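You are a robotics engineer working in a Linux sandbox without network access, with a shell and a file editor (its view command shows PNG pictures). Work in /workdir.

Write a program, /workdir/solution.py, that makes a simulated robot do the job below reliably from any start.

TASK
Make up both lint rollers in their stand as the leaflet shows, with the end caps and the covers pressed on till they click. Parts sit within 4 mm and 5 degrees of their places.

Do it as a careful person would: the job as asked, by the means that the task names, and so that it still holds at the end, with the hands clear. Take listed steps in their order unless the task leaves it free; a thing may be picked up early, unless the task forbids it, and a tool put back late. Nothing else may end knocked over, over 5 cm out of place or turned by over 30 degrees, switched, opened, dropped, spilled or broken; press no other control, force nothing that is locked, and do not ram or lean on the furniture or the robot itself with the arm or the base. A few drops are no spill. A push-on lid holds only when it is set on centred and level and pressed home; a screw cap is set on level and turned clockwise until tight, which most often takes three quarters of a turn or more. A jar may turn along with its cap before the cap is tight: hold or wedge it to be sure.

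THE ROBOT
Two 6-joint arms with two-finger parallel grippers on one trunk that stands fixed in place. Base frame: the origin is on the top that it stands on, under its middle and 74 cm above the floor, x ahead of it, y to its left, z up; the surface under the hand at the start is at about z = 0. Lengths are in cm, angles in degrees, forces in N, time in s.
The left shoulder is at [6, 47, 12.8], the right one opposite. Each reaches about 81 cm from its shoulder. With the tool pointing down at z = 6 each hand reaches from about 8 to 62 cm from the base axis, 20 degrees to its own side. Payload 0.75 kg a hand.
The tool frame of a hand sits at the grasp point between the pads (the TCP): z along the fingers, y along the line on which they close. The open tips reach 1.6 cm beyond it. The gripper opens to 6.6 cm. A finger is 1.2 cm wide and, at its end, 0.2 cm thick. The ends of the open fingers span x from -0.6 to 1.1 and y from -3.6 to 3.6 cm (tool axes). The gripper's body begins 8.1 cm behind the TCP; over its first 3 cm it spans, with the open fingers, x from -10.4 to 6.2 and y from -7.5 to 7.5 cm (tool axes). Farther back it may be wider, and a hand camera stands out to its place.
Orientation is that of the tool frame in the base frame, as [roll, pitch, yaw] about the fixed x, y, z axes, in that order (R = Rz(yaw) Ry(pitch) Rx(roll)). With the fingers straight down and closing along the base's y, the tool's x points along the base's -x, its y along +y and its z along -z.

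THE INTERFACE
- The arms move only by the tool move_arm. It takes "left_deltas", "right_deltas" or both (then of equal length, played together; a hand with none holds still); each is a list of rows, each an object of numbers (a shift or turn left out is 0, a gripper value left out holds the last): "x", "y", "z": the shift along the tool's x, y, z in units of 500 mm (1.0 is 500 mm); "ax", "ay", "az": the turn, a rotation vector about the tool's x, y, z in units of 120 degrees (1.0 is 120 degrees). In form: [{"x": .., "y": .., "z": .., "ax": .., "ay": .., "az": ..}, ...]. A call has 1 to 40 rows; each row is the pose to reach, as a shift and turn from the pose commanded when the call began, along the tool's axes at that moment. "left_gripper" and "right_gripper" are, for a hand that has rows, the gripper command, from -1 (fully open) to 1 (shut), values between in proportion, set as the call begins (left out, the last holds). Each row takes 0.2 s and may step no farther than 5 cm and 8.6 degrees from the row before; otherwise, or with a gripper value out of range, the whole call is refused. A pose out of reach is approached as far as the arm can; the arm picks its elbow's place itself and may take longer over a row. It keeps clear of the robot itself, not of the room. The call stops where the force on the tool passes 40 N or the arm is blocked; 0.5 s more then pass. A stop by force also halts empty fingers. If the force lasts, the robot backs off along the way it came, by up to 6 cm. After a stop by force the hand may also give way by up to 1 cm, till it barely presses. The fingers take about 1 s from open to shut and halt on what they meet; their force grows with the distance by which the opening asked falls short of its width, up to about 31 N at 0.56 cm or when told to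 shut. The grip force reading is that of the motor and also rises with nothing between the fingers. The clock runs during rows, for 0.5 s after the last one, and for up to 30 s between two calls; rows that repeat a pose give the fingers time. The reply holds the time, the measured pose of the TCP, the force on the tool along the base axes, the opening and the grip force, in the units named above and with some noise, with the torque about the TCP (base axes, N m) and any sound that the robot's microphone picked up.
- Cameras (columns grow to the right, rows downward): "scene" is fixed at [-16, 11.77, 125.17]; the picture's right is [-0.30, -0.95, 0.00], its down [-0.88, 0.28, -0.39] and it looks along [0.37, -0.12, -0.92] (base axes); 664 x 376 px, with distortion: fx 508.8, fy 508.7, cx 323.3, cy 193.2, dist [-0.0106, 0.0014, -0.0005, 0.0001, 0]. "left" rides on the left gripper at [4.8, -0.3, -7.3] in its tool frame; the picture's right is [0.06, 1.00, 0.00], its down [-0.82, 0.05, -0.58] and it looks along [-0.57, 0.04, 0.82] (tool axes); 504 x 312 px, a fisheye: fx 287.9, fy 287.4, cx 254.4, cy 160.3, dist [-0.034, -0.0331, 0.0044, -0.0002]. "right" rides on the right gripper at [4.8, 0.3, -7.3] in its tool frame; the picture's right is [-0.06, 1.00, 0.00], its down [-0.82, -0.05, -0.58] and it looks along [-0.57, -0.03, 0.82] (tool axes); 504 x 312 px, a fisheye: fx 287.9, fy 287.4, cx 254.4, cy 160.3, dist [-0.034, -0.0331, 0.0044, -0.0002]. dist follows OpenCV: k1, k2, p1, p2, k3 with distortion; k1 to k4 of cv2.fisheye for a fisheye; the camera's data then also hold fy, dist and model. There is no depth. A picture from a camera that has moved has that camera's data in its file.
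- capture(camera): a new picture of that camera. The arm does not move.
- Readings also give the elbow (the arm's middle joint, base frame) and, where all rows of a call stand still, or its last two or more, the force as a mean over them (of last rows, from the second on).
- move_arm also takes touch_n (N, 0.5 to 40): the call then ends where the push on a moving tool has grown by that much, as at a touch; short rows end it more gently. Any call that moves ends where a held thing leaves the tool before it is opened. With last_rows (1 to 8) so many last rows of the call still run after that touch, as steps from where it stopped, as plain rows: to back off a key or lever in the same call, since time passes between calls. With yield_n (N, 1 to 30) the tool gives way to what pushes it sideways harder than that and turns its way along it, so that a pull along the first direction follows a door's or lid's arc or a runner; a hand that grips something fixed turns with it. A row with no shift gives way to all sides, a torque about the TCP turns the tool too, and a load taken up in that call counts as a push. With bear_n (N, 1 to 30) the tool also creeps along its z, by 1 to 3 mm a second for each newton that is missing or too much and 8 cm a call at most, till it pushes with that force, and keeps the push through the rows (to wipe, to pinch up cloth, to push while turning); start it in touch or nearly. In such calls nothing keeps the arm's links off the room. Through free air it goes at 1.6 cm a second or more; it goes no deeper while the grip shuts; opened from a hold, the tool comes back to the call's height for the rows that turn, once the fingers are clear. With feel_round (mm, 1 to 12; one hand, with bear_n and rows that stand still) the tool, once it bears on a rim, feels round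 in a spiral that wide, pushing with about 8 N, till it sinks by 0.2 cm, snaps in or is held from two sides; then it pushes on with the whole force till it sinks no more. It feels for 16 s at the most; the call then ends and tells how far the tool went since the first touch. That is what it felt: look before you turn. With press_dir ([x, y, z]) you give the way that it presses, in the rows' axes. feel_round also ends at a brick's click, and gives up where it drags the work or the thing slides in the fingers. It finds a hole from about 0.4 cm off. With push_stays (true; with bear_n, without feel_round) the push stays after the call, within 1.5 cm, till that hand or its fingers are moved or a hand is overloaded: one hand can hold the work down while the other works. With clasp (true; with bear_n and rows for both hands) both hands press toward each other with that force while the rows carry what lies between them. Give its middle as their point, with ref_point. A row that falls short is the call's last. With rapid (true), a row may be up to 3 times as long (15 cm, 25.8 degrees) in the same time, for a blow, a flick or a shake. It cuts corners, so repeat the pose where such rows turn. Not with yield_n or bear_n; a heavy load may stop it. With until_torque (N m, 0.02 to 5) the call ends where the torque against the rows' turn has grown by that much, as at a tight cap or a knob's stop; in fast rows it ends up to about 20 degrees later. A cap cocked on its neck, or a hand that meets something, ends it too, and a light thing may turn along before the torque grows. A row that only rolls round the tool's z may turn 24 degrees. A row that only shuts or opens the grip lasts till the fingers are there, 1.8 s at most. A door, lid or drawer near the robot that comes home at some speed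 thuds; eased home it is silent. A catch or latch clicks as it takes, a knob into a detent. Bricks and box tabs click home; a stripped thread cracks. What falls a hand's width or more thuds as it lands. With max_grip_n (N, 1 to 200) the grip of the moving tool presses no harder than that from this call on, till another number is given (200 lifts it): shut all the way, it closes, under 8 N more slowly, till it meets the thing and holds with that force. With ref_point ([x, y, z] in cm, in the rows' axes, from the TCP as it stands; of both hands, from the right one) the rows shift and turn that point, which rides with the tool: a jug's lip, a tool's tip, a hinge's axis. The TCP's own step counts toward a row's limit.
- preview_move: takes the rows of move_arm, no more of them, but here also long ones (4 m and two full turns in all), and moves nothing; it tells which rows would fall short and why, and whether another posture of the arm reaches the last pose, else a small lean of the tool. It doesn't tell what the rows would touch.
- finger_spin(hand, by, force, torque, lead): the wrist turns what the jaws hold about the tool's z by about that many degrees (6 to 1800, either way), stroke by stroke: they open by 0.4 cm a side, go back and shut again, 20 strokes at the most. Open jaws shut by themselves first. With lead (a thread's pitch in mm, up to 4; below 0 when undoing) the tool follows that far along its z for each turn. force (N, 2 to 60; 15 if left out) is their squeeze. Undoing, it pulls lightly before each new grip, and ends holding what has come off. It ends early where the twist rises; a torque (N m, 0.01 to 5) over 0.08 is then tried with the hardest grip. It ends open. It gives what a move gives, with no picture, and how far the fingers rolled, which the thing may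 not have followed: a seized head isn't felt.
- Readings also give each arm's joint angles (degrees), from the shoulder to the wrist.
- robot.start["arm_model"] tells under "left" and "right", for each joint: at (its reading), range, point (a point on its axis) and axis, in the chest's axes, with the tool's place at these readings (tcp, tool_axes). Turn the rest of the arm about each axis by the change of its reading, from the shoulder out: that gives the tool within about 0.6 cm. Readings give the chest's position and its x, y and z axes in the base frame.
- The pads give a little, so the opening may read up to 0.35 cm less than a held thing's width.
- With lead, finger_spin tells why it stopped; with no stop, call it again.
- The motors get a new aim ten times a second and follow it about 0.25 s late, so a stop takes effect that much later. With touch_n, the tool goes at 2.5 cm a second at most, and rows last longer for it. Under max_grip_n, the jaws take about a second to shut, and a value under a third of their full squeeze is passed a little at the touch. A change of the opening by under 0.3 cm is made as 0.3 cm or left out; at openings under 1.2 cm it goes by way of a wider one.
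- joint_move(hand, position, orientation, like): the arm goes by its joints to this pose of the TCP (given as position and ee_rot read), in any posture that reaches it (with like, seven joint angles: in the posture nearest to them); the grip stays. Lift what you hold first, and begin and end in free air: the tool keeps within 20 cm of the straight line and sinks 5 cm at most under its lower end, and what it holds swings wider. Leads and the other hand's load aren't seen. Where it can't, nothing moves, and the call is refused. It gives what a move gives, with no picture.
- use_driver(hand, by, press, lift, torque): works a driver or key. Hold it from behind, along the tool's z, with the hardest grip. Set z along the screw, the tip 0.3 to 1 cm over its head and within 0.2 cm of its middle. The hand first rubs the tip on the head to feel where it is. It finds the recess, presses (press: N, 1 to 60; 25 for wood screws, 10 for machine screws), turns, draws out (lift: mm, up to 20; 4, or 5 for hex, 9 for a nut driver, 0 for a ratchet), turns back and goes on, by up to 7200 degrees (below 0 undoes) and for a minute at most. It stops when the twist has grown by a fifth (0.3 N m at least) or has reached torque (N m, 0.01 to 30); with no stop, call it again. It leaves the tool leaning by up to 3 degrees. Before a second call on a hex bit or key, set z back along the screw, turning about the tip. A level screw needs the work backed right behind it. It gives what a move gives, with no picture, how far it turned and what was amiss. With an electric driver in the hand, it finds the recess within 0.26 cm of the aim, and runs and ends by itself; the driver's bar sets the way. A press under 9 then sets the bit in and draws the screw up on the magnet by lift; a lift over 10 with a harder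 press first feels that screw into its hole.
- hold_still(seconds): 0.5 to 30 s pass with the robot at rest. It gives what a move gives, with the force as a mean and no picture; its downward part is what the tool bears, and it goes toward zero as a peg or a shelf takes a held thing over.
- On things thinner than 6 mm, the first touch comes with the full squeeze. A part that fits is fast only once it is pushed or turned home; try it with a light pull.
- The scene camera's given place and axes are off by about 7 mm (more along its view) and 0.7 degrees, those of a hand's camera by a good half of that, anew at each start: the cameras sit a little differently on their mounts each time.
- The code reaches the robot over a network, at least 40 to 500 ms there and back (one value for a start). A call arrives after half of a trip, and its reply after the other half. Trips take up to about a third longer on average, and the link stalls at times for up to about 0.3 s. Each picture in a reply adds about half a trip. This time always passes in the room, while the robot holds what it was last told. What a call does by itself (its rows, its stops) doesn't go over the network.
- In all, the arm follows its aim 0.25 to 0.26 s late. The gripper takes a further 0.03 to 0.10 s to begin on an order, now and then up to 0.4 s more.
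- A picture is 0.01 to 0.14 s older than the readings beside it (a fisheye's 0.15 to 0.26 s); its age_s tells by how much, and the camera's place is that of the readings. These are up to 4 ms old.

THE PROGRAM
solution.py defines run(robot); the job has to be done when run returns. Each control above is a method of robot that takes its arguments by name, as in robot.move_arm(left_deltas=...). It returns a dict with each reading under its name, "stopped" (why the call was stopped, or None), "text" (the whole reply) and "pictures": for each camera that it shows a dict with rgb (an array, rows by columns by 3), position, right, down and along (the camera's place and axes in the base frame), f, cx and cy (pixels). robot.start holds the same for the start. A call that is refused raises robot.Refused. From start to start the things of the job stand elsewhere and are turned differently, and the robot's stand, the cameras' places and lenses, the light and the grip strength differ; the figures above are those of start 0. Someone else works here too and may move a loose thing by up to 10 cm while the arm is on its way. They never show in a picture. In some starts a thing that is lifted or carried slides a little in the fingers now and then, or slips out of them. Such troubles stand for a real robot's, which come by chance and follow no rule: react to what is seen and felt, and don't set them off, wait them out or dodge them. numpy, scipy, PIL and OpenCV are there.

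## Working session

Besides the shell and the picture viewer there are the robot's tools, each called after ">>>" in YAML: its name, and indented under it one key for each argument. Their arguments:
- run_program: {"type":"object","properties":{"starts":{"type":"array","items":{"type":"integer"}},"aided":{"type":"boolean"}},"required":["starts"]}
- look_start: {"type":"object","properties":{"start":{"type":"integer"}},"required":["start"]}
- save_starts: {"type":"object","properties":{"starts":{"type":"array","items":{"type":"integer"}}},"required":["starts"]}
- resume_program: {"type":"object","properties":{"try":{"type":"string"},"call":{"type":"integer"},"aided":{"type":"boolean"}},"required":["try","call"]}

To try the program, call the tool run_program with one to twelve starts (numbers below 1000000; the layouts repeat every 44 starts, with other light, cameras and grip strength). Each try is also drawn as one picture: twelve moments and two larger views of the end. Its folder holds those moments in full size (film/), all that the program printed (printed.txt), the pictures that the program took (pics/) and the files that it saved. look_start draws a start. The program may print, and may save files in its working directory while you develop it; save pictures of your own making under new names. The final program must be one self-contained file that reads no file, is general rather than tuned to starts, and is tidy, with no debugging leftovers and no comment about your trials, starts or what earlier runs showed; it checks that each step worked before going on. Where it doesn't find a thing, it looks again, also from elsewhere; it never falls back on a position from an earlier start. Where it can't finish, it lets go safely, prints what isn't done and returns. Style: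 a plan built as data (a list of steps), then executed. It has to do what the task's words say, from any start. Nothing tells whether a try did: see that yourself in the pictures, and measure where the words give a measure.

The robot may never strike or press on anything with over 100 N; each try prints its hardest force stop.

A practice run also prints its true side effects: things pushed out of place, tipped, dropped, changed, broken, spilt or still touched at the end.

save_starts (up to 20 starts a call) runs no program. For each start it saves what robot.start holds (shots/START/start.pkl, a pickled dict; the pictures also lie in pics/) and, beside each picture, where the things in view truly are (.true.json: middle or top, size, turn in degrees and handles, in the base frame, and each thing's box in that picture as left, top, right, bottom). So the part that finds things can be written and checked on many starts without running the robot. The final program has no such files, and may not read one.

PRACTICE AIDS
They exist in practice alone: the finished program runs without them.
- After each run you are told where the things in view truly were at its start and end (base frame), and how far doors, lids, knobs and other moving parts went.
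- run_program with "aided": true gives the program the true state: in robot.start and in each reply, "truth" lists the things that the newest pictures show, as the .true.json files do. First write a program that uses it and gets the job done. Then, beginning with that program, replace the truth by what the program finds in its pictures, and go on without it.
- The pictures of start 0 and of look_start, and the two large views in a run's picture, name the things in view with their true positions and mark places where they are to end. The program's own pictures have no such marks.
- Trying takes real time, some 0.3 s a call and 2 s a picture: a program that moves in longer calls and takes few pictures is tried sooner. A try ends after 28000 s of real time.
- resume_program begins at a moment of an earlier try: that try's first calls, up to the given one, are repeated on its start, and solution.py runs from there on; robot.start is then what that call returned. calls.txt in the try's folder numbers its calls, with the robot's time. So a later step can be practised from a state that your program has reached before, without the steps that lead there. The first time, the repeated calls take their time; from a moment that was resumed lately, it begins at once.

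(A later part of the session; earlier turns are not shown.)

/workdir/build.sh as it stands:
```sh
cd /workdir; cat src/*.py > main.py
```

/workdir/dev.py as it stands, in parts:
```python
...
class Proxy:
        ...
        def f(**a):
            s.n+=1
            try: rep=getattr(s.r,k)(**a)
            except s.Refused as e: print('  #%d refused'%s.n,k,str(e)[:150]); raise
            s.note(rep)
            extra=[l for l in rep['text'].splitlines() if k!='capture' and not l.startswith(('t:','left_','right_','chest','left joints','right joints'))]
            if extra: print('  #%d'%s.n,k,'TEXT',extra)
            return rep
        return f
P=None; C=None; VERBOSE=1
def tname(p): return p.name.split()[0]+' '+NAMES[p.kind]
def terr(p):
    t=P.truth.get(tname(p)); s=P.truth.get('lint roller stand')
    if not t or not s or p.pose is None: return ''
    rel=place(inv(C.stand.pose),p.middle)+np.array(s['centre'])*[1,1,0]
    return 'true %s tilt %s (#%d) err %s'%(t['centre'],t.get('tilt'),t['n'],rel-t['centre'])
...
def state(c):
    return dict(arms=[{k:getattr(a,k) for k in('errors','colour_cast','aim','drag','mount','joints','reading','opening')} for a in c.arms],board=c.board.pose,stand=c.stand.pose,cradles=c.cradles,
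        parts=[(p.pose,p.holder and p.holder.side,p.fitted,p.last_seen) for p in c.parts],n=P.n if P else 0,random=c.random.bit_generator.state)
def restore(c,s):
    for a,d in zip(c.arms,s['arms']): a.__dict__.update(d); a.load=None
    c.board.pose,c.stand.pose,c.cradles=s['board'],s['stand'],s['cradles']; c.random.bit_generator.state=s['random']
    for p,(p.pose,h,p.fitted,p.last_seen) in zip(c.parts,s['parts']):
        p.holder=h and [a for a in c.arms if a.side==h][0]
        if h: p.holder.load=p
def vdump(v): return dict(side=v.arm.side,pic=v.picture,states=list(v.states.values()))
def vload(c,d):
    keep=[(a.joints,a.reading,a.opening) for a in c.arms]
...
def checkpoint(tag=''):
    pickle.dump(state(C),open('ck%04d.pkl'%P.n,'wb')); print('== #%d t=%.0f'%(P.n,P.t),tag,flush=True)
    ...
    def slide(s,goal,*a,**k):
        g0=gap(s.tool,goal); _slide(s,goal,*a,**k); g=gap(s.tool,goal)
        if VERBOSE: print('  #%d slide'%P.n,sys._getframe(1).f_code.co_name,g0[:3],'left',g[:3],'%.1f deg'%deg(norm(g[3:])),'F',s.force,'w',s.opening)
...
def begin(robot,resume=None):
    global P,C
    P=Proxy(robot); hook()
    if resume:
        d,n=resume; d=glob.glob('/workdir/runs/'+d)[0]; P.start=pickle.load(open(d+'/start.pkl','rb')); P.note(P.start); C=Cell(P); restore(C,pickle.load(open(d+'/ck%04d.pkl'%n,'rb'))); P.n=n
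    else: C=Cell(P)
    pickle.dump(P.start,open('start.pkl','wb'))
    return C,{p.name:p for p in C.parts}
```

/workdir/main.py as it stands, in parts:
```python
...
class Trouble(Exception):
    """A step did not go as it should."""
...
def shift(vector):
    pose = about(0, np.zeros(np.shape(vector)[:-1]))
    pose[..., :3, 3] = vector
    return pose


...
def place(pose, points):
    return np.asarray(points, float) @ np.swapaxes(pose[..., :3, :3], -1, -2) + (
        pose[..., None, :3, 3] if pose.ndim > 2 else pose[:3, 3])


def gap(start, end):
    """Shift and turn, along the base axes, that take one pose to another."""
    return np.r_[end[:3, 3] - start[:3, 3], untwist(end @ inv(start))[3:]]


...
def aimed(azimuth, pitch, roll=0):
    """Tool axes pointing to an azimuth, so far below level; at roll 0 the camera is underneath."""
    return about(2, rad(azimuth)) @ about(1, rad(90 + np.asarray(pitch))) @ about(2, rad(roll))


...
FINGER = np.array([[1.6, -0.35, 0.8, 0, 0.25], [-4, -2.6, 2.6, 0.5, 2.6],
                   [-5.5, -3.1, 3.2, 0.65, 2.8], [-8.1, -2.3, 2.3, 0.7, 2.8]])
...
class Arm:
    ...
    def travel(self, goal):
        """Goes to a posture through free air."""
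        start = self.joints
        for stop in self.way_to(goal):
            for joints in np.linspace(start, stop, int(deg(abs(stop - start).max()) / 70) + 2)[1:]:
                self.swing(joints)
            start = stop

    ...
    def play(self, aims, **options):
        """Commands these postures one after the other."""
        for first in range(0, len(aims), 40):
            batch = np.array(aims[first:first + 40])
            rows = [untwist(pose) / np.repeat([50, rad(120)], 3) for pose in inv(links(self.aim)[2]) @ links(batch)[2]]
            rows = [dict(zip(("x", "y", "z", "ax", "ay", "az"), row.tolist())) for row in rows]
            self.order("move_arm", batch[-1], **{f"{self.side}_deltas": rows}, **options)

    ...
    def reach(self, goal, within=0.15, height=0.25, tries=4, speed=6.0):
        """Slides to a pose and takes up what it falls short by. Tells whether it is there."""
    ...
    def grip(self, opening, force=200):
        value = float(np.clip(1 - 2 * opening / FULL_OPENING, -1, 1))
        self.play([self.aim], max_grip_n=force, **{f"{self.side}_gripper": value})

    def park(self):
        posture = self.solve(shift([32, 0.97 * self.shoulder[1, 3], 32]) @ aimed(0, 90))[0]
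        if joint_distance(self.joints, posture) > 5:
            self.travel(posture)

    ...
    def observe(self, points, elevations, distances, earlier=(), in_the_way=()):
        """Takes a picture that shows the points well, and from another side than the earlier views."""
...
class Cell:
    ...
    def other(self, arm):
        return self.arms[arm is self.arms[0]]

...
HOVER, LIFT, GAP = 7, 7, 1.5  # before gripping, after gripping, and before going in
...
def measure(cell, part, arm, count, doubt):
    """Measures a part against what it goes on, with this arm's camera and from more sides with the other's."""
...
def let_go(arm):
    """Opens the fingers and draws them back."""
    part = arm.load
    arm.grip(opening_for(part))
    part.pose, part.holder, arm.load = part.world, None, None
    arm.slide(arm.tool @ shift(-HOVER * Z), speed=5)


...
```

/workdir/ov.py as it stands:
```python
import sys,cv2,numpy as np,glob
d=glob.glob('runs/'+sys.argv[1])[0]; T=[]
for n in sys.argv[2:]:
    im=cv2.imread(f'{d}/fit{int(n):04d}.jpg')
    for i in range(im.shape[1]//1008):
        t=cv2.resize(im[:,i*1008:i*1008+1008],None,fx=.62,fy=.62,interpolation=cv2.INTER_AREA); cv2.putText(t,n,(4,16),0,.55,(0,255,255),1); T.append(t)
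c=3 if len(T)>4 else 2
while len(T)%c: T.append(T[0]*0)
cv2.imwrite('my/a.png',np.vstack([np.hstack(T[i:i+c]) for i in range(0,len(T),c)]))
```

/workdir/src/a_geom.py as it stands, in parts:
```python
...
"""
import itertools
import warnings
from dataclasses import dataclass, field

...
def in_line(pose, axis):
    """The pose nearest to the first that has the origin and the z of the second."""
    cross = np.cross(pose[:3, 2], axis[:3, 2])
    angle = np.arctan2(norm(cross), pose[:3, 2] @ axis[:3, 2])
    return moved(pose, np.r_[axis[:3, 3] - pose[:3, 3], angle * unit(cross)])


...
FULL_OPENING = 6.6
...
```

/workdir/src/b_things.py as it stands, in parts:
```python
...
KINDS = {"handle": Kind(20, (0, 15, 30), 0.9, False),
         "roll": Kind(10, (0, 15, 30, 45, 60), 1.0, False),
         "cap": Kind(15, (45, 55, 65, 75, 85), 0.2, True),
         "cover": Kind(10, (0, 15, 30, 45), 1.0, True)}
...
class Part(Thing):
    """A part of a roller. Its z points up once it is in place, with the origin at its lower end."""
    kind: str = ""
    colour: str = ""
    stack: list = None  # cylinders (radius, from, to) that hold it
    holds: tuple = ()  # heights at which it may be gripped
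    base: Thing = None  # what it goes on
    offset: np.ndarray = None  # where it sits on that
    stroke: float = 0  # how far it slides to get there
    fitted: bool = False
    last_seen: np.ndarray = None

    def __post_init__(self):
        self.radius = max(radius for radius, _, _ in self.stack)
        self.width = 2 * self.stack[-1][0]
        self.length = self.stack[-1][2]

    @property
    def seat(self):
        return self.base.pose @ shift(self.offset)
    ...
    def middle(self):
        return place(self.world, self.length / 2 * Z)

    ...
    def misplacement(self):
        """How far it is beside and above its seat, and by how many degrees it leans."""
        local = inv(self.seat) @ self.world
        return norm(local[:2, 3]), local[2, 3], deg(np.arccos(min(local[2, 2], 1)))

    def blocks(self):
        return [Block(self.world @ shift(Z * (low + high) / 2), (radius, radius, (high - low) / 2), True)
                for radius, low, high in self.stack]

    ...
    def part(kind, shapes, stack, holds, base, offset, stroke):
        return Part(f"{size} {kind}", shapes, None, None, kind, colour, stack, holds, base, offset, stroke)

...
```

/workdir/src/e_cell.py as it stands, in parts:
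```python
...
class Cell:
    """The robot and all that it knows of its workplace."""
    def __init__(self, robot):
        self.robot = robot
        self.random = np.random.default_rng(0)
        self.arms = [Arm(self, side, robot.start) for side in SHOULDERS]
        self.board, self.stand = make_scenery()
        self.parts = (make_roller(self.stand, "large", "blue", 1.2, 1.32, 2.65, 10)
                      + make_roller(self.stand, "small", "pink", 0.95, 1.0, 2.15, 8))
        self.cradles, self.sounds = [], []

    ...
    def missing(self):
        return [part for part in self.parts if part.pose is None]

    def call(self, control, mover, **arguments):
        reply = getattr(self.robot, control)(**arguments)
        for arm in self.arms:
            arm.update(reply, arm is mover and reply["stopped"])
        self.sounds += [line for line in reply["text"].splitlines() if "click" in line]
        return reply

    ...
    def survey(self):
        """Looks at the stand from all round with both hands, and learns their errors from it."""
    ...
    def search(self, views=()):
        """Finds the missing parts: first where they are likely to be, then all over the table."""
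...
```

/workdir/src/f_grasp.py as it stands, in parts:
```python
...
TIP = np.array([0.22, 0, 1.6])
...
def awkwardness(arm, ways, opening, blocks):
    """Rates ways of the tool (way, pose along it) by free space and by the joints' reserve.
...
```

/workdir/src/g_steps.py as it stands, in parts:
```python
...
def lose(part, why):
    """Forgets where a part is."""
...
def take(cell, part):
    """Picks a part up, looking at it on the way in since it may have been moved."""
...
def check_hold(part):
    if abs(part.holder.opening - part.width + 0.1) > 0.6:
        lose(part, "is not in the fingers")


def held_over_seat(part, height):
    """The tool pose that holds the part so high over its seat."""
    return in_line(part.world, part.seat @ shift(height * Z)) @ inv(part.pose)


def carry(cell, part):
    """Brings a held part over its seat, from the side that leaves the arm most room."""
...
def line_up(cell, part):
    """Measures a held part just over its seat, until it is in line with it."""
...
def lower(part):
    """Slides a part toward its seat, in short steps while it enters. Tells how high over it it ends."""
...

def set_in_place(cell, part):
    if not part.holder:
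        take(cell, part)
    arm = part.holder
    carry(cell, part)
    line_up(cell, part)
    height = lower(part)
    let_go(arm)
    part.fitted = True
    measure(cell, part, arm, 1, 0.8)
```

>>> resume_program:
  try: "014_start0"
  call: 413
  aided: true

```text
start 0: the program ran to its end; ended at 617 s after 53 calls; force stops 0; side effects: lint large roll is still touched; lint large end is still touched; picture: runs/015_start0/film.png
truly, at the start (base frame, cm): large roller handle middle [32.3, 25.9, 4.2], turned -90.0 degrees; large sticky roll middle [41.8, -28.0, 5.8], turned -64.0 degrees; small roller handle middle [31.3, 15.9, 4.2], turned -90.0 degrees; small sticky roll middle [11.7, -26.4, 4.0], turned 137.0 degrees; large end cap middle [47.6, 14.2, 1.6], turned -178.0 degrees; large roller cover middle [46.2, -20.2, 3.4], turned -165.0 degrees; small end cap middle [30.5, -15.1, 1.6], turned 9.0 degrees; small roller cover middle [34.1, -25.6, 2.9], turned 168.0 degrees; lint roller stand middle [29.5, -1.0, 3.3], turned -90.0 degrees; lint roller board middle [32.5, -1.0, 2.2], turned -90.0 degrees; lint roller leaflet middle [62.0, -1.0, 13.3], turned -90.0 degrees
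truly, at the end (base frame, cm): large roller handle middle [30.0, 3.8, 12.3], turned -117.0 degrees; large sticky roll middle [30.1, 3.9, 16.6], turned -128.0 degrees; small roller handle middle [30.1, -5.8, 11.3], turned 142.0 degrees; small sticky roll middle [30.1, -5.8, 15.6], turned 148.0 degrees; large end cap middle [30.0, 3.9, 22.6], turned 142.0 degrees; large roller cover middle [46.0, -20.7, 3.4], turned -113.0 degrees; small end cap middle [30.5, -15.1, 1.6], turned 9.0 degrees; small roller cover middle [33.8, -25.5, 2.9], turned 167.0 degrees; lint roller stand middle [29.5, -1.0, 3.3], turned -90.0 degrees; lint roller board middle [32.5, -1.0, 2.2], turned -90.0 degrees; lint roller leaflet middle [62.0, -1.0, 13.3], turned -90.0 degrees
.57 moved 0.18 cm 0.2 deg true [30.1, 3.8, 12.3] tilt 0 (#447) err [ 0.02  0.04 -0.2 ] mis [ 0.08 -0.17  0.21]
  #447 fit large roll 0.92 moved 0.13 cm 0.1 deg true [30.1, 3.8, 16.6] tilt 0 (#447) err [ 0.09  0.03 -0.12] mis [0.07 0.08 0.28]
== #447 t=596 lined
  #448 slide reach [ 0.14  0.03 -1.56] left [-0.04 -0.02  0.28] 0.6 deg F [  4.3 -16.    6.3] w 3.5
  #449 slide lower [-0.02 -0.01 -0.4 ] left [-0.01  0.03 -0.05] 0.2 deg F [  5.4 -16.5   5.6] w 3.5
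  #450 slide lower [-0.01  0.01 -0.4 ] left [-0.03 -0.02 -0.08] 0.1 deg F [  4.7 -14.6   6.5] w 3.5
  #451 slide lower [-0.02 -0.   -0.4 ] left [ 0.02 -0.08  0.05] 0.1 deg F [  5.5 -15.    6. ] w 3.5
  #452 slide lower [ 0.   -0.05 -0.4 ] left [-0.03  0.03 -0.02] 0.4 deg F [  5.5 -14.9   5.9] w 3.5
  #453 slide lower [-0.02 -0.   -0.2 ] left [ 0.02  0.01 -0.17] 0.5 deg F [ 2.4 -3.2  1.1] w 3.5
  #454 slide lower [ 0.01  0.01 -0.17] left [ 0.   -0.11 -0.13] 0.3 deg F [-1.4  3.4  3.8] w 3.5
  #455 slide lower [ 0.01 -0.06 -0.13] left [ 0.   -0.01 -0.14] 0.1 deg F [-2.8  5.8 -0.5] w 3.5
  #456 slide lower [ 0.   -0.03 -0.14] left [-0.05  0.08 -0.11] 0.6 deg F [-0.3  4.8  4.7] w 3.5
height 0.14243501232434141
== #456 t=607 lowered
true [30.1, 3.7, 22.6] tilt 0 (#458) err [ 0.07  0.03 -0.06]
  #459 slide run [-0.05  0.06  0.  ] left [ 0.08  0.03 -0.  ] 0.1 deg F [-4.1 10.3  1.1] w 3.5
(np.float64(0.0922310133096847), np.float64(0.145084738295143), np.float64(0.11114905444221575)) []
  #460 slide run [ 0.08  0.03 -0.  ] left [0.08 0.05 0.01] 0.1 deg F [-1.5  2.3 10.3] w 3.5
(np.float64(0.09939930185914336), np.float64(0.1342375783595351), np.float64(0.08317111431413522)) []
  #461 slide run [ 0.08  0.05 -0.  ] left [-0.06 -0.03  0.04] 0.2 deg F [-0.3 -1.4 12.7] w 3.5
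(np.float64(0.07612974710497751), np.float64(0.09856656539048103), np.float64(0.23713571740411665)) []
  #462 slide run [-0.06 -0.03  0.  ] left [-0.01 -0.18  0.22] 0.4 deg F [  3.7 -10.6  19.9] w 3.5
(np.float64(0.19590928146182934), np.float64(-0.12106047414989973), np.float64(0.3884783407884657)) []
  #463 slide run [-0.01 -0.18 -0.  ] left [0.08 0.08 0.47] 0.7 deg F [-3.7  9.3 11.8] w 3.5
(np.float64(0.11967455931809477), np.float64(-0.5912435707507555), np.float64(0.6848992779352271)) []
  #464 slide run [ 0.08  0.08 -0.  ] left [ 0.08 -0.04 -0.06] 0.4 deg F [ 2.9 -7.6 21.7] w 3.5
(np.float64(0.10259728686858395), np.float64(-0.5376529732965913), np.float64(0.4292075283129716)) []
true [30.0, 3.9, 22.6] tilt 1 (#466) err [ 0.03 -0.05 -0.74]
```

```bash
cd /workdir && head -32 runs/015_start0/printed.txt | cut -c1-180; grep -c TEXT runs/015_start0/printed.txt; tail -22 runs/015_start0/calls.txt | cut -c1-200; python3 ov.py '015*' $(ls runs/015_start0 | grep 'fit.*jpg' | cut -c4-7)
```

```text
  grasp left h 2.1 pitch 65 cam under tool z [ 0.32  0.29 -0.9 ] 0.1 s
  #422 fit large cap 0.72 moved 0.28 cm 0.6 deg true [47.6, 14.2, 1.6] tilt 0 (#422) err [ 0.18  0.09 -0.24] mis 
  #423 slide reach [ 1.2   1.2  -3.28] left [ 0.12 -0.02 -0.12] 0.2 deg F [ 1.7 -3.   3.5] w 5.6
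  #425 fit large cap 0.67 moved 0.13 cm 1.9 deg true [47.6, 14.2, 1.6] tilt 0 (#425) err [ 0.16  0.07 -0.12] mis 
  #426 slide reach [ 1.22  0.98 -3.06] left [-0.12  0.12 -0.08] 0.2 deg F [ 2.2 -2.8  3.8] w 5.6
  #427 slide reach [-0.12  0.12 -0.08] left [ 0.01 -0.04  0.17] 0.2 deg F [  9.6 -10.8  -1.5] w 5.6
  #428 slide reach [ 0.01 -0.04  0.17] left [ 0.02 -0.06  0.17] 0.2 deg F [  9.6 -10.6  -1.7] w 5.6
  #429 slide reach [ 0.02 -0.06  0.17] left [-0.01  0.02 -0.03] 0.1 deg F [ 3.3 -3.6 -3.1] w 5.6
  #431 slide take [0. 0. 7.] left [ 0.05 -0.1   0.25] 0.5 deg F [ 0.5  0.1 -5.2] w 3.5
== #431 t=574 taken
  #447 fit large cap 0.73 moved 0.17 cm 2.1 deg true [29.9, 3.8, 26.0] tilt 2 (#447) err [ 0.09 -0.04 -0.03] mis [0.1  3.57 1.06]
  #447 fit large handle 0.57 moved 0.18 cm 0.2 deg true [30.1, 3.8, 12.3] tilt 0 (#447) err [ 0.02  0.04 -0.2 ] mis [ 0.08 -0.17  0.21]
  #447 fit large roll 0.92 moved 0.13 cm 0.1 deg true [30.1, 3.8, 16.6] tilt 0 (#447) err [ 0.09  0.03 -0.12] mis [0.07 0.08 0.28]
== #447 t=596 lined
  #448 slide reach [ 0.14  0.03 -1.56] left [-0.04 -0.02  0.28] 0.6 deg F [  4.3 -16.    6.3] w 3.5
  #449 slide lower [-0.02 -0.01 -0.4 ] left [-0.01  0.03 -0.05] 0.2 deg F [  5.4 -16.5   5.6] w 3.5
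  #450 slide lower [-0.01  0.01 -0.4 ] left [-0.03 -0.02 -0.08] 0.1 deg F [  4.7 -14.6   6.5] w 3.5
  #451 slide lower [-0.02 -0.   -0.4 ] left [ 0.02 -0.08  0.05] 0.1 deg F [  5.5 -15.    6. ] w 3.5
  #452 slide lower [ 0.   -0.05 -0.4 ] left [-0.03  0.03 -0.02] 0.4 deg F [  5.5 -14.9   5.9] w 3.5
  #453 slide lower [-0.02 -0.   -0.2 ] left [ 0.02  0.01 -0.17] 0.5 deg F [ 2.4 -3.2  1.1] w 3.5
  #454 slide lower [ 0.01  0.01 -0.17] left [ 0.   -0.11 -0.13] 0.3 deg F [-1.4  3.4  3.8] w 3.5
  #455 slide lower [ 0.01 -0.06 -0.13] left [ 0.   -0.01 -0.14] 0.1 deg F [-2.8  5.8 -0.5] w 3.5
  #456 slide lower [ 0.   -0.03 -0.14] left [-0.05  0.08 -0.11] 0.6 deg F [-0.3  4.8  4.7] w 3.5
height 0.14243501232434141
== #456 t=607 lowered
true [30.1, 3.7, 22.6] tilt 0 (#458) err [ 0.07  0.03 -0.06]
  #459 slide run [-0.05  0.06  0.  ] left [ 0.08  0.03 -0.  ] 0.1 deg F [-4.1 10.3  1.1] w 3.5
(np.float64(0.0922310133096847), np.float64(0.145084738295143), np.float64(0.11114905444221575)) []
  #460 slide run [ 0.08  0.03 -0.  ] left [0.08 0.05 0.01] 0.1 deg F [-1.5  2.3 10.3] w 3.5
(np.float64(0.09939930185914336), np.float64(0.1342375783595351), np.float64(0.08317111431413522)) []
  #461 slide run [ 0.08  0.05 -0.  ] left [-0.06 -0.03  0.04] 0.2 deg F [-0.3 -1.4 12.7] w 3.5
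(np.float64(0.07612974710497751), np.float64(0.09856656539048103), np.float64(0.23713571740411665)) []
0
445 594.4 s capture
446 595.7 s hold_still
447 595.9 s capture
448 597.9 s move_arm
449 599.0 s move_arm
450 600.1 s move_arm
451 601.2 s move_arm
452 602.3 s move_arm
453 603.5 s move_arm
454 604.6 s move_arm
455 605.7 s move_arm
456 606.9 s move_arm
457 608.0 s hold_still
458 608.2 s capture
459 609.5 s move_arm
460 610.6 s move_arm
461 611.7 s move_arm
462 612.8 s move_arm
463 614.0 s move_arm
464 615.1 s move_arm
465 616.3 s hold_still
466 616.5 s capture
```

View /workdir/my/a.png

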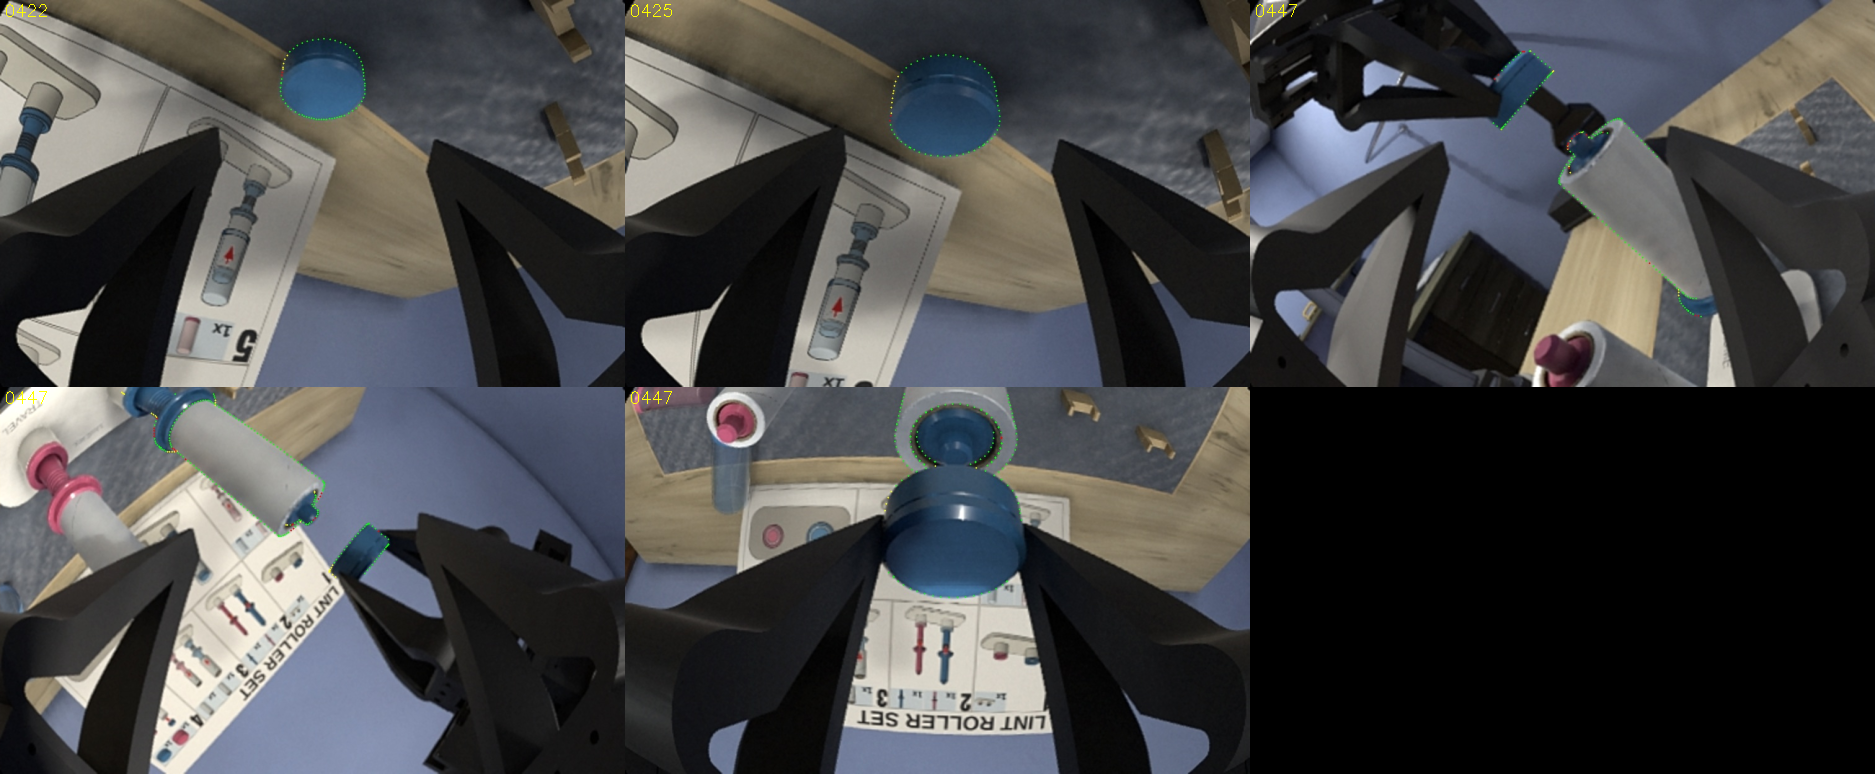

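```bash
cd /workdir && cat >> src/f_grasp.py <<'E'


def choose_push(cell, part):
    """The arm, its posture over the part, and its tool's pose with the shut tips on the part's top."""
    best, choice = np.inf, None
    for arm, pitch, roll in itertools.product(cell.arms, range(85, 44, -10), (0, 180)):
        lowest_edge = [FINGER[0, 1 if roll else 2], 0, TIP[2]]
        tools = shift(place(part.pose, part.length * Z)) @ aimed(np.arange(0, 360, 10), pitch, roll) @ inv(
            shift(lowest_edge))
        cost, postures = awkwardness(arm, np.stack([shift(3.5 * Z) @ tools, tools], 1), 0, cell.blocks(part))
        if cost.min() - pitch / 100 < best:
            best, choice = cost.min() - pitch / 100, (arm, postures[np.argmin(cost), 0], tools[np.argmin(cost)])
    if choice is None:
        raise Trouble(f"there is no way to press the {part.name}")
    return choice
E
sh build.sh
cat > solution.py <<'E'
import sys; sys.path.insert(0,'/workdir')
from dev import *
def run(robot):
    c,N=begin(robot,('015_start0',456))
    p=N['large cap']; a=p.holder; let_go(a); p.fitted=True; measure(c,p,a,1,.8); checkpoint('set')
    a,q,tool=choose_push(c,p); print(a.side,tool[:3,2]); c.other(a).park(); a.grip(0); a.travel(q); a.reach(shift(1.0*Z)@tool,within=.15); checkpoint('over')
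    for h in (.6,.2,-.2,-.3):
        a.slide(shift(h*Z)@tool,3)
    for i in range(8):
        a.slide(a.tool,push=-4*Z); print(gap(tool,a.tool)[:3],c.sounds)
    print(c.robot.last['text'])
    a.slide(shift(4*Z)@tool); a.reach(shift(4*Z)@tool); c.other(a).observe(p.middle[None],(0,20),(14,20)); print(terr(p))
E
```

```text
(no output)
```

>>> resume_program:
  try: "015_start0"
  call: 456
  aided: true

```text
start 0: the program ran to its end; ended at 657 s after 37 calls; force stops 0; side effects: none; picture: runs/016_start0/film.png
truly, at the start (base frame, cm): large roller handle middle [32.3, 25.9, 4.2], turned -90.0 degrees; large sticky roll middle [41.8, -28.0, 5.8], turned -64.0 degrees; small roller handle middle [31.3, 15.9, 4.2], turned -90.0 degrees; small sticky roll middle [11.7, -26.4, 4.0], turned 137.0 degrees; large end cap middle [47.6, 14.2, 1.6], turned -178.0 degrees; large roller cover middle [46.2, -20.2, 3.4], turned -165.0 degrees; small end cap middle [30.5, -15.1, 1.6], turned 9.0 degrees; small roller cover middle [34.1, -25.6, 2.9], turned 168.0 degrees; lint roller stand middle [29.5, -1.0, 3.3], turned -90.0 degrees; lint roller board middle [32.5, -1.0, 2.2], turned -90.0 degrees; lint roller leaflet middle [62.0, -1.0, 13.3], turned -90.0 degrees
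truly, at the end (base frame, cm): large roller handle middle [30.1, 3.8, 12.3], turned -117.0 degrees; large sticky roll middle [30.1, 3.8, 16.6], turned -128.0 degrees; small roller handle middle [30.1, -5.8, 11.3], turned 142.0 degrees; small sticky roll middle [30.1, -5.8, 15.6], turned 148.0 degrees; large end cap middle [30.1, 3.8, 22.5], turned 142.0 degrees; large roller cover middle [46.0, -20.7, 3.4], turned -113.0 degrees; small end cap middle [30.5, -15.1, 1.6], turned 9.0 degrees; small roller cover middle [33.8, -25.5, 2.9], turned 167.0 degrees; lint roller stand middle [29.5, -1.0, 3.3], turned -90.0 degrees; lint roller board middle [32.5, -1.0, 2.2], turned -90.0 degrees; lint roller leaflet middle [62.0, -1.0, 13.3], turned -90.0 degrees
 slide reach [ 0.09 -0.07 -2.48] left [-0.06  0.04  0.16] 0.3 deg F [  8.4 -14.7   6.2] w 0.0
== #473 t=632 over
  #474 slide run [-0.06  0.04 -0.24] left [-0.1  -0.06 -0.  ] 0.2 deg F [  8.8 -13.5   6.5] w 0.0
  #475 slide run [-0.1  -0.06 -0.4 ] left [ 0.17  0.13 -0.09] 0.2 deg F [  8.7 -13.3   6.2] w 0.0
  #476 slide run [ 0.17  0.13 -0.49] left [ 0.07 -0.09 -0.28] 0.5 deg F [  7.7 -12.3   8.2] w 0.0
  #477 slide run [ 0.07 -0.09 -0.38] left [-0.11  0.03 -0.34] 0.8 deg F [-6.5  9.6 -3.2] w 0.0
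  #478 slide run [0. 0. 0.] left [-0.05  0.05  0.03] 0.0 deg F [-6.4  9.1  2.8] w 0.0
[ 0.16 -0.08  0.01] []
  #479 slide run [0. 0. 0.] left [ 0.02  0.02 -0.01] 0.1 deg F [ 1.7 -2.6 15.5] w 0.0
[ 0.14 -0.1   0.02] []
  #480 slide run [0. 0. 0.] left [-0.03 -0.05  0.02] 0.2 deg F [-6.1  9.3 10.5] w 0.0
[ 0.17 -0.05  0.  ] []
  #481 slide run [0. 0. 0.] left [-0.02 -0.    0.02] 0.0 deg F [-1.1 -0.1 20.4] w 0.0
[ 0.18 -0.05 -0.02] []
  #482 move_arm TEXT ['heard: snap']
  #482 slide run [0. 0. 0.] left [-0.07  0.1   0.12] 0.2 deg F [ 4.1 -7.  33.4] w 0.0
[ 0.25 -0.15 -0.14] []
  #483 slide run [0. 0. 0.] left [ 0.02 -0.04  0.01] 0.1 deg F [ 2.2 -3.6 34.8] w 0.0
[ 0.23 -0.11 -0.15] []
  #484 slide run [0. 0. 0.] left [ 0.04 -0.03  0.01] 0.1 deg F [-0.7  0.6 33.5] w 0.0
[ 0.19 -0.08 -0.16] []
  #485 slide run [0. 0. 0.] left [ 0.02 -0.03 -0.  ] 0.1 deg F [-5.3  7.9 33. ] w 0.0
[ 0.17 -0.05 -0.16] []
t: 645.8
left_position: [30.04, 3.45, 25.28]
left_ee_rot: [-177.3, 16.3, 96.0]
left_ft_force: [-5.3, 7.9, 33.0]
left_wrist_torque: [-0.03, -0.3, 0.09]
left_width: 0.0
left_grasp_force: 18.2
left_joint angles: [57.2, 19.3, 0.0, 60.5, 9.7, 86.8, -26.6]
left_elbow: [14.38, 33.91, 39.08]
right_position: [32.18, -45.51, 32.04]
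right_ee_rot: [179.9, 1.7, -179.7]
right_ft_force: [3.1, 0.0, 2.1]
right_wrist_torque: [0.05, -0.02, -0.01]
right_width: 6.61
right_grasp_force: 0.1
right_joint angles: [3.3, -17.0, 0.0, 90.0, 0.0, 105.3, 2.9]
right_elbow: [2.9, -47.22, 43.19]
left joints allow a turn about the tool's z of: [140.0, -200.0]
chest position: [-0.01, 0.01, 12.8]
chest axes: [[1.0, 0.0, 0.0004], [0.0, 1.0, 0.0], [-0.0004, 0.0, 1.0]]
  #486 slide run [-0.17  0.05  4.16] left [-0.35  0.14  4.14] 5.8 deg F [-7.2 11.8  0.1] w 0.0
  #487 slide reach [-0.35  0.14  4.14] left [-0.25  0.34  1.33] 1.8 deg F [ 0.  -1.  -5.5] w 0.0
  #488 slide reach [-0.25  0.34  1.33] left [ 0.09 -0.01  0.06] 0.5 deg F [ 3.7 -6.   0.1] w 0.0
true [30.1, 3.8, 22.5] tilt 0 (#493) err [-0.04 -0.02  0.05]
```

```bash
cd /workdir && python3 - <<'E'
p='src/g_steps.py'; s=open(p).read()
a=s.index('def set_in_place')
s=s[:a]+'''def check_seat(cell, part, arm, height):
    """Makes sure that a part stands on its seat, or no more than so high over it."""
    part.pose, part.fitted = in_line(part.pose, part.seat), True
    for _ in range(3):
        if measure(cell, part, arm, 1, 0.8):
            beside, above, lean = part.misplacement()
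            if beside < 0.5 and above < height and lean < 8:
                return
    lose(part, "is not on its seat")


def set_in_place(cell, part):
    if cell.missing():
        cell.search()
    if not part.holder:
        take(cell, part)
    arm, snaps = part.holder, cell.snaps
    carry(cell, part)
    line_up(cell, part)
    if lower(part) > max(0.45, part.stroke - 2.5):
        arm.reach(held_over_seat(part, part.stroke + GAP), within=0.3, height=0.5, speed=3)
        raise Trouble(f"the {part.name} did not go on")
    let_go(arm)
    part.clicked = cell.snaps > snaps
    check_seat(cell, part, arm, 1.0 if KINDS[part.kind].clicks else 0.4)


def press_home(cell, part):
    """Presses on a part with the shut fingertips, harder and harder until it clicks."""
    arm, posture, touch = choose_push(cell, part)
    cell.other(arm).park()
    arm.grip(0)
    arm.travel(posture)
    arm.reach(shift(1.2 * Z) @ touch)
    snaps = cell.snaps
    for height in np.arange(0.7, -1.5, -0.4):
        arm.slide(shift(height * Z) @ touch, speed=3)
        if gap(touch, arm.tool)[2] > height + 0.2:
            break
    at_touch = arm.aim
    with contextlib.suppress(Stopped):
        for _ in range(10):
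            if cell.snaps == snaps:
                arm.slide(arm.tool, push=-5 * Z)
        arm.play(np.linspace(arm.aim, at_touch, 4)[1:])
    part.clicked = cell.snaps > snaps
    arm.reach(shift(4 * Z) @ touch, within=0.6, height=0.8)
    arm.grip(FULL_OPENING)
    check_seat(cell, part, arm, 0.4 if part.clicked else 1.0)
    if not part.clicked:
        raise Trouble(f"the {part.name} did not click")


def look_round(cell, _):
    cell.search(cell.survey())


def draw_back(cell, _):
    for arm in sorted(cell.arms, key=lambda arm: -arm.tool[2, 3]):
        arm.park()
'''
open(p,'w').write(s)
s=open('src/a_geom.py').read().replace("import itertools\nimport warnings\nfrom dataclasses import dataclass, field","import contextlib\nimport itertools\nimport warnings\nfrom dataclasses import dataclass"); open('src/a_geom.py','w').write(s)
s=open('src/e_cell.py').read().replace("self.cradles, self.sounds = [], []","self.cradles, self.snaps = [], 0").replace('''self.sounds += [line for line in reply["text"].splitlines() if "click" in line]''','''self.snaps += any(line.startswith("heard") and ("snap" in line or "click" in line)
                          for line in reply["text"].splitlines())'''); open('src/e_cell.py','w').write(s)
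s=open('src/b_things.py').read().replace("    fitted: bool = False\n","    fitted: bool = False\n    clicked: bool = False\n"); open('src/b_things.py','w').write(s)
s=open('dev.py').read().replace("p.fitted,p.last_seen) for p in c.parts]","p.fitted,p.last_seen) for p in c.parts],clicked=[p.clicked for p in c.parts]").replace("        if h: p.holder.load=p\n","        if h: p.holder.load=p\n    for p,k in zip(c.parts,s.get('clicked',[0]*8)): p.clicked=k\n"); open('dev.py','w').write(s)
E
cat > src/h_plan.py <<'E'


# ---------------------------------------------------------------- the plan

ATTEMPTS = 6


@dataclass
class Step:
    text: str
    action: object
    part: Part = None
    sign: str = None  # what holds of the part once the step is done, and as long as it stays done
    attempts: int = 0
    finished: bool = False

    @property
    def done(self):
        return getattr(self.part, self.sign) if self.part else self.finished


def make_plan(cell):
    plan = [Step("look over the workplace", look_round)]
    for kind, handling in KINDS.items():
        for part in (part for part in cell.parts if part.kind == kind):
            plan.append(Step(f"set the {part.name} in its place", set_in_place, part, "fitted"))
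            if handling.clicks:
                plan.append(Step(f"press the {part.name} on till it clicks", press_home, part, "clicked"))
    return plan + [Step("draw the hands back", draw_back)]


def recover(cell):
    """After trouble: finds out what the hands still hold."""
    cell.call("hold_still", None, seconds=1.0)
    for arm in cell.arms:
        if arm.load:
            with contextlib.suppress(Trouble):
                check_hold(arm.load)


def execute(cell, plan):
    """Works at the first step that is not done, until all are or one has failed too often."""
    while (step := next((step for step in plan if not step.done), None)) and step.attempts < ATTEMPTS:
        step.attempts += 1
        try:
            step.action(cell, step.part)
            step.finished = True
        except (Trouble, cell.robot.Refused) as trouble:
            print(f"Could not {step.text}: {trouble}.")
            recover(cell)


def run(robot):
    warnings.filterwarnings("ignore", "Gimbal lock")
    cell = Cell(robot)
    plan = make_plan(cell)
    execute(cell, plan)
    left = [step.text for step in plan if not step.done]
    print("Not done: " + "; ".join(left) + "." if left else "Both lint rollers are made up.")
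E
sh build.sh
cat >> dev.py <<'E'
def whole(robot,resume=None,upto=None):
    c,N=begin(robot,resume); plan=M.make_plan(c)[:upto]
    if resume: plan[0].finished=True
    for st in plan:
        def act(cell,part,f=st.action,st=st):
            checkpoint('begin '+st.text); f(cell,part)
        st.action=act
    try: M.execute(c,plan)
    finally: checkpoint('end'); print('LEFT',[s.text for s in plan if not s.done],'RETRIES',[(s.text,s.attempts) for s in plan if s.attempts>1])
E
sed -i 's/^P=None; C=None; VERBOSE=1/P=None; C=None; VERBOSE=1\nclass Tee:\n    def __init__(s): s.f=open("log.txt","w"); s.o=sys.stdout\n    def write(s,t):\n        s.f.write(t); s.f.flush(); s.b=getattr(s,"b","")+t\n        while "\\n" in s.b:\n            l,s.b=s.b.split("\\n",1)\n            if l.startswith(("LEFT","Could","Not done")): s.o.write(l[:260]+"\\n")\n    def flush(s): s.o.flush()/; s/    P=Proxy(robot); hook()/    P=Proxy(robot); hook(); sys.stdout=Tee()/' dev.py
cat > solution.py <<'E'
import sys; sys.path.insert(0,'/workdir')
import dev
def run(robot): dev.whole(robot)
E
```

```text
(no output)
```

>>> run_program:
  starts: [0,3,15]
  aided: true

```text
start 0: the program ran to its end; ended at 1028 s after 745 calls; force stops 0; side effects: none; picture: runs/017_start0/film.png
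truly, at the start (base frame, cm): large roller handle middle [32.3, 25.9, 4.2], turned -90.0 degrees; large sticky roll middle [41.8, -28.0, 5.8], turned -64.0 degrees; small roller handle middle [31.3, 15.9, 4.2], turned -90.0 degrees; small sticky roll middle [11.7, -26.4, 4.0], turned 137.0 degrees; large end cap middle [47.6, 14.2, 1.6], turned -178.0 degrees; large roller cover middle [46.2, -20.2, 3.4], turned -165.0 degrees; small end cap middle [30.5, -15.1, 1.6], turned 9.0 degrees; small roller cover middle [34.1, -25.6, 2.9], turned 168.0 degrees; lint roller stand middle [29.5, -1.0, 3.3], turned -90.0 degrees; lint roller board middle [32.5, -1.0, 2.2], turned -90.0 degrees; lint roller leaflet middle [62.0, -1.0, 13.3], turned -90.0 degrees
truly, at the end (base frame, cm): large roller handle middle [30.1, 3.8, 12.3], turned -119.0 degrees; large sticky roll middle [30.1, 3.8, 16.6], turned -131.0 degrees; small roller handle middle [30.1, -5.8, 11.3], turned -113.0 degrees; small sticky roll middle [30.1, -5.7, 15.6], turned 153.0 degrees; large end cap middle [30.1, 3.8, 22.5], turned 90.0 degrees; large roller cover middle [30.1, 3.8, 17.4], turned -141.0 degrees; small end cap middle [30.1, -5.8, 20.5], turned 102.0 degrees; small roller cover middle [30.1, -5.8, 16.4], turned -171.0 degrees
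Could not set the small handle in its place: the small handle did not go on.
LEFT [] RETRIES [('set the small handle in its place', 2)]

start 3: the program ran to its end; ended at 962 s after 796 calls; force stops 1, the hardest at 41 N; side effects: none; picture: runs/017_start3/film.png
truly, at the start (base frame, cm): large roller handle middle [32.3, 26.0, 4.2], turned -90.0 degrees; large sticky roll middle [19.0, 6.9, 5.8], turned 103.0 degrees; small roller handle middle [31.3, 15.9, 4.2], turned -90.0 degrees; small sticky roll middle [8.4, -29.3, 4.0], turned -29.0 degrees; large end cap middle [38.4, -10.0, 1.6], turned 56.0 degrees; large roller cover middle [45.8, 4.0, 3.4], turned -45.0 degrees; small end cap middle [46.4, 11.4, 1.6], turned 41.0 degrees; small roller cover middle [42.1, -24.8, 2.9], turned 151.0 degrees; lint roller stand middle [29.5, -1.0, 3.3], turned -90.0 degrees; lint roller board middle [32.5, -1.0, 2.2], turned -90.0 degrees; lint roller leaflet middle [62.0, -1.0, 13.3], turned -90.0 degrees
truly, at the end (base frame, cm): large roller handle middle [30.1, 3.8, 12.3], turned 144.0 degrees; large sticky roll middle [30.1, 3.8, 16.6], turned 124.0 degrees; small roller handle middle [30.1, -5.8, 11.3], turned 134.0 degrees; small sticky roll middle [30.1, -5.7, 15.6], turned -10.0 degrees; large end cap middle [30.1, 3.8, 22.5], turned 16.0 degrees; large roller cover middle [30.1, 3.8, 17.4], turned 135.0 degrees; small end cap middle [30.1, -5.8, 20.5], turned 149.0 degrees; small roller cover middle [30.1, -5.8, 16.4], turned -149.0 degrees
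Could not set the small cap in its place: the small cap is not where it was.
Could not set the small cap in its place: the left arm stopped in row 6 (right hand): the force on the tool passed its limit at 41 N (the readings are from after the stop) (hand on the other arm); the commanded pose is now the measured one.
LEFT [] RETRIES [('set the small cap in its place', 3)]

start 15: the program ran to its end; ended at 685 s after 501 calls; force stops 0; side effects: none; picture: runs/017_start15/film.png
truly, at the start (base frame, cm): large roller handle middle [27.3, 25.9, 4.2], turned -90.0 degrees; large sticky roll middle [22.2, -16.6, 5.8], turned -26.0 degrees; small roller handle middle [26.3, 15.9, 4.2], turned -90.0 degrees; small sticky roll middle [5.9, -20.9, 1.6], turned 87.0 degrees; large end cap middle [37.7, -10.4, 1.6], turned 149.0 degrees; large roller cover middle [45.3, -17.7, 2.6], turned 0.0 degrees; small end cap middle [42.6, 17.1, 1.6], turned -132.0 degrees; small roller cover middle [36.3, -33.3, 2.9], turned -126.0 degrees; lint roller stand middle [24.5, -1.0, 3.3], turned -90.0 degrees; lint roller board middle [27.5, -1.0, 2.2], turned -90.0 degrees; lint roller leaflet middle [57.0, -1.0, 13.3], turned -90.0 degrees
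truly, at the end (base frame, cm): large roller handle middle [25.1, 3.8, 12.3], turned 133.0 degrees; large sticky roll middle [25.1, 3.8, 16.6], turned -76.0 degrees; small roller handle middle [25.3, -5.6, 11.3], turned 120.0 degrees; small sticky roll middle [25.4, -5.5, 15.6], turned 166.0 degrees; large end cap middle [25.1, 3.8, 22.5], turned -172.0 degrees; large roller cover middle [45.3, -17.7, 2.6], turned 0.0 degrees; small end cap middle [25.5, -5.3, 20.5], turned 144.0 degrees; small roller cover middle [36.3, -33.3, 2.9], turned -126.0 degrees; lint roller stand middle [24.5, -1.0, 3.3], turned -90.0 degrees; lint roller board middle [27.5, -1.0, 2.2], turned -90.0 degrees; lint roller leaflet middle [57.0, -1.0, 13.3], turned -90.0 degrees
Could not set the large cover in its place: there is no way to grip the large cover.
Could not set the large cover in its place: there is no way to grip the large cover.
Could not set the large cover in its place: there is no way to grip the large cover.
Could not set the large cover in its place: there is no way to grip the large cover.
Could not set the large cover in its place: there is no way to grip the large cover.
Could not set the large cover in its place: there is no way to grip the large cover.
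LEFT ['set the large cover in its place', 'press the large cover on till it clicks', 'set the small cover in its place', 'press the small cover on till it clicks', 'draw the hands back'] RETRIES [('set the large cover in its place', 6)]
```

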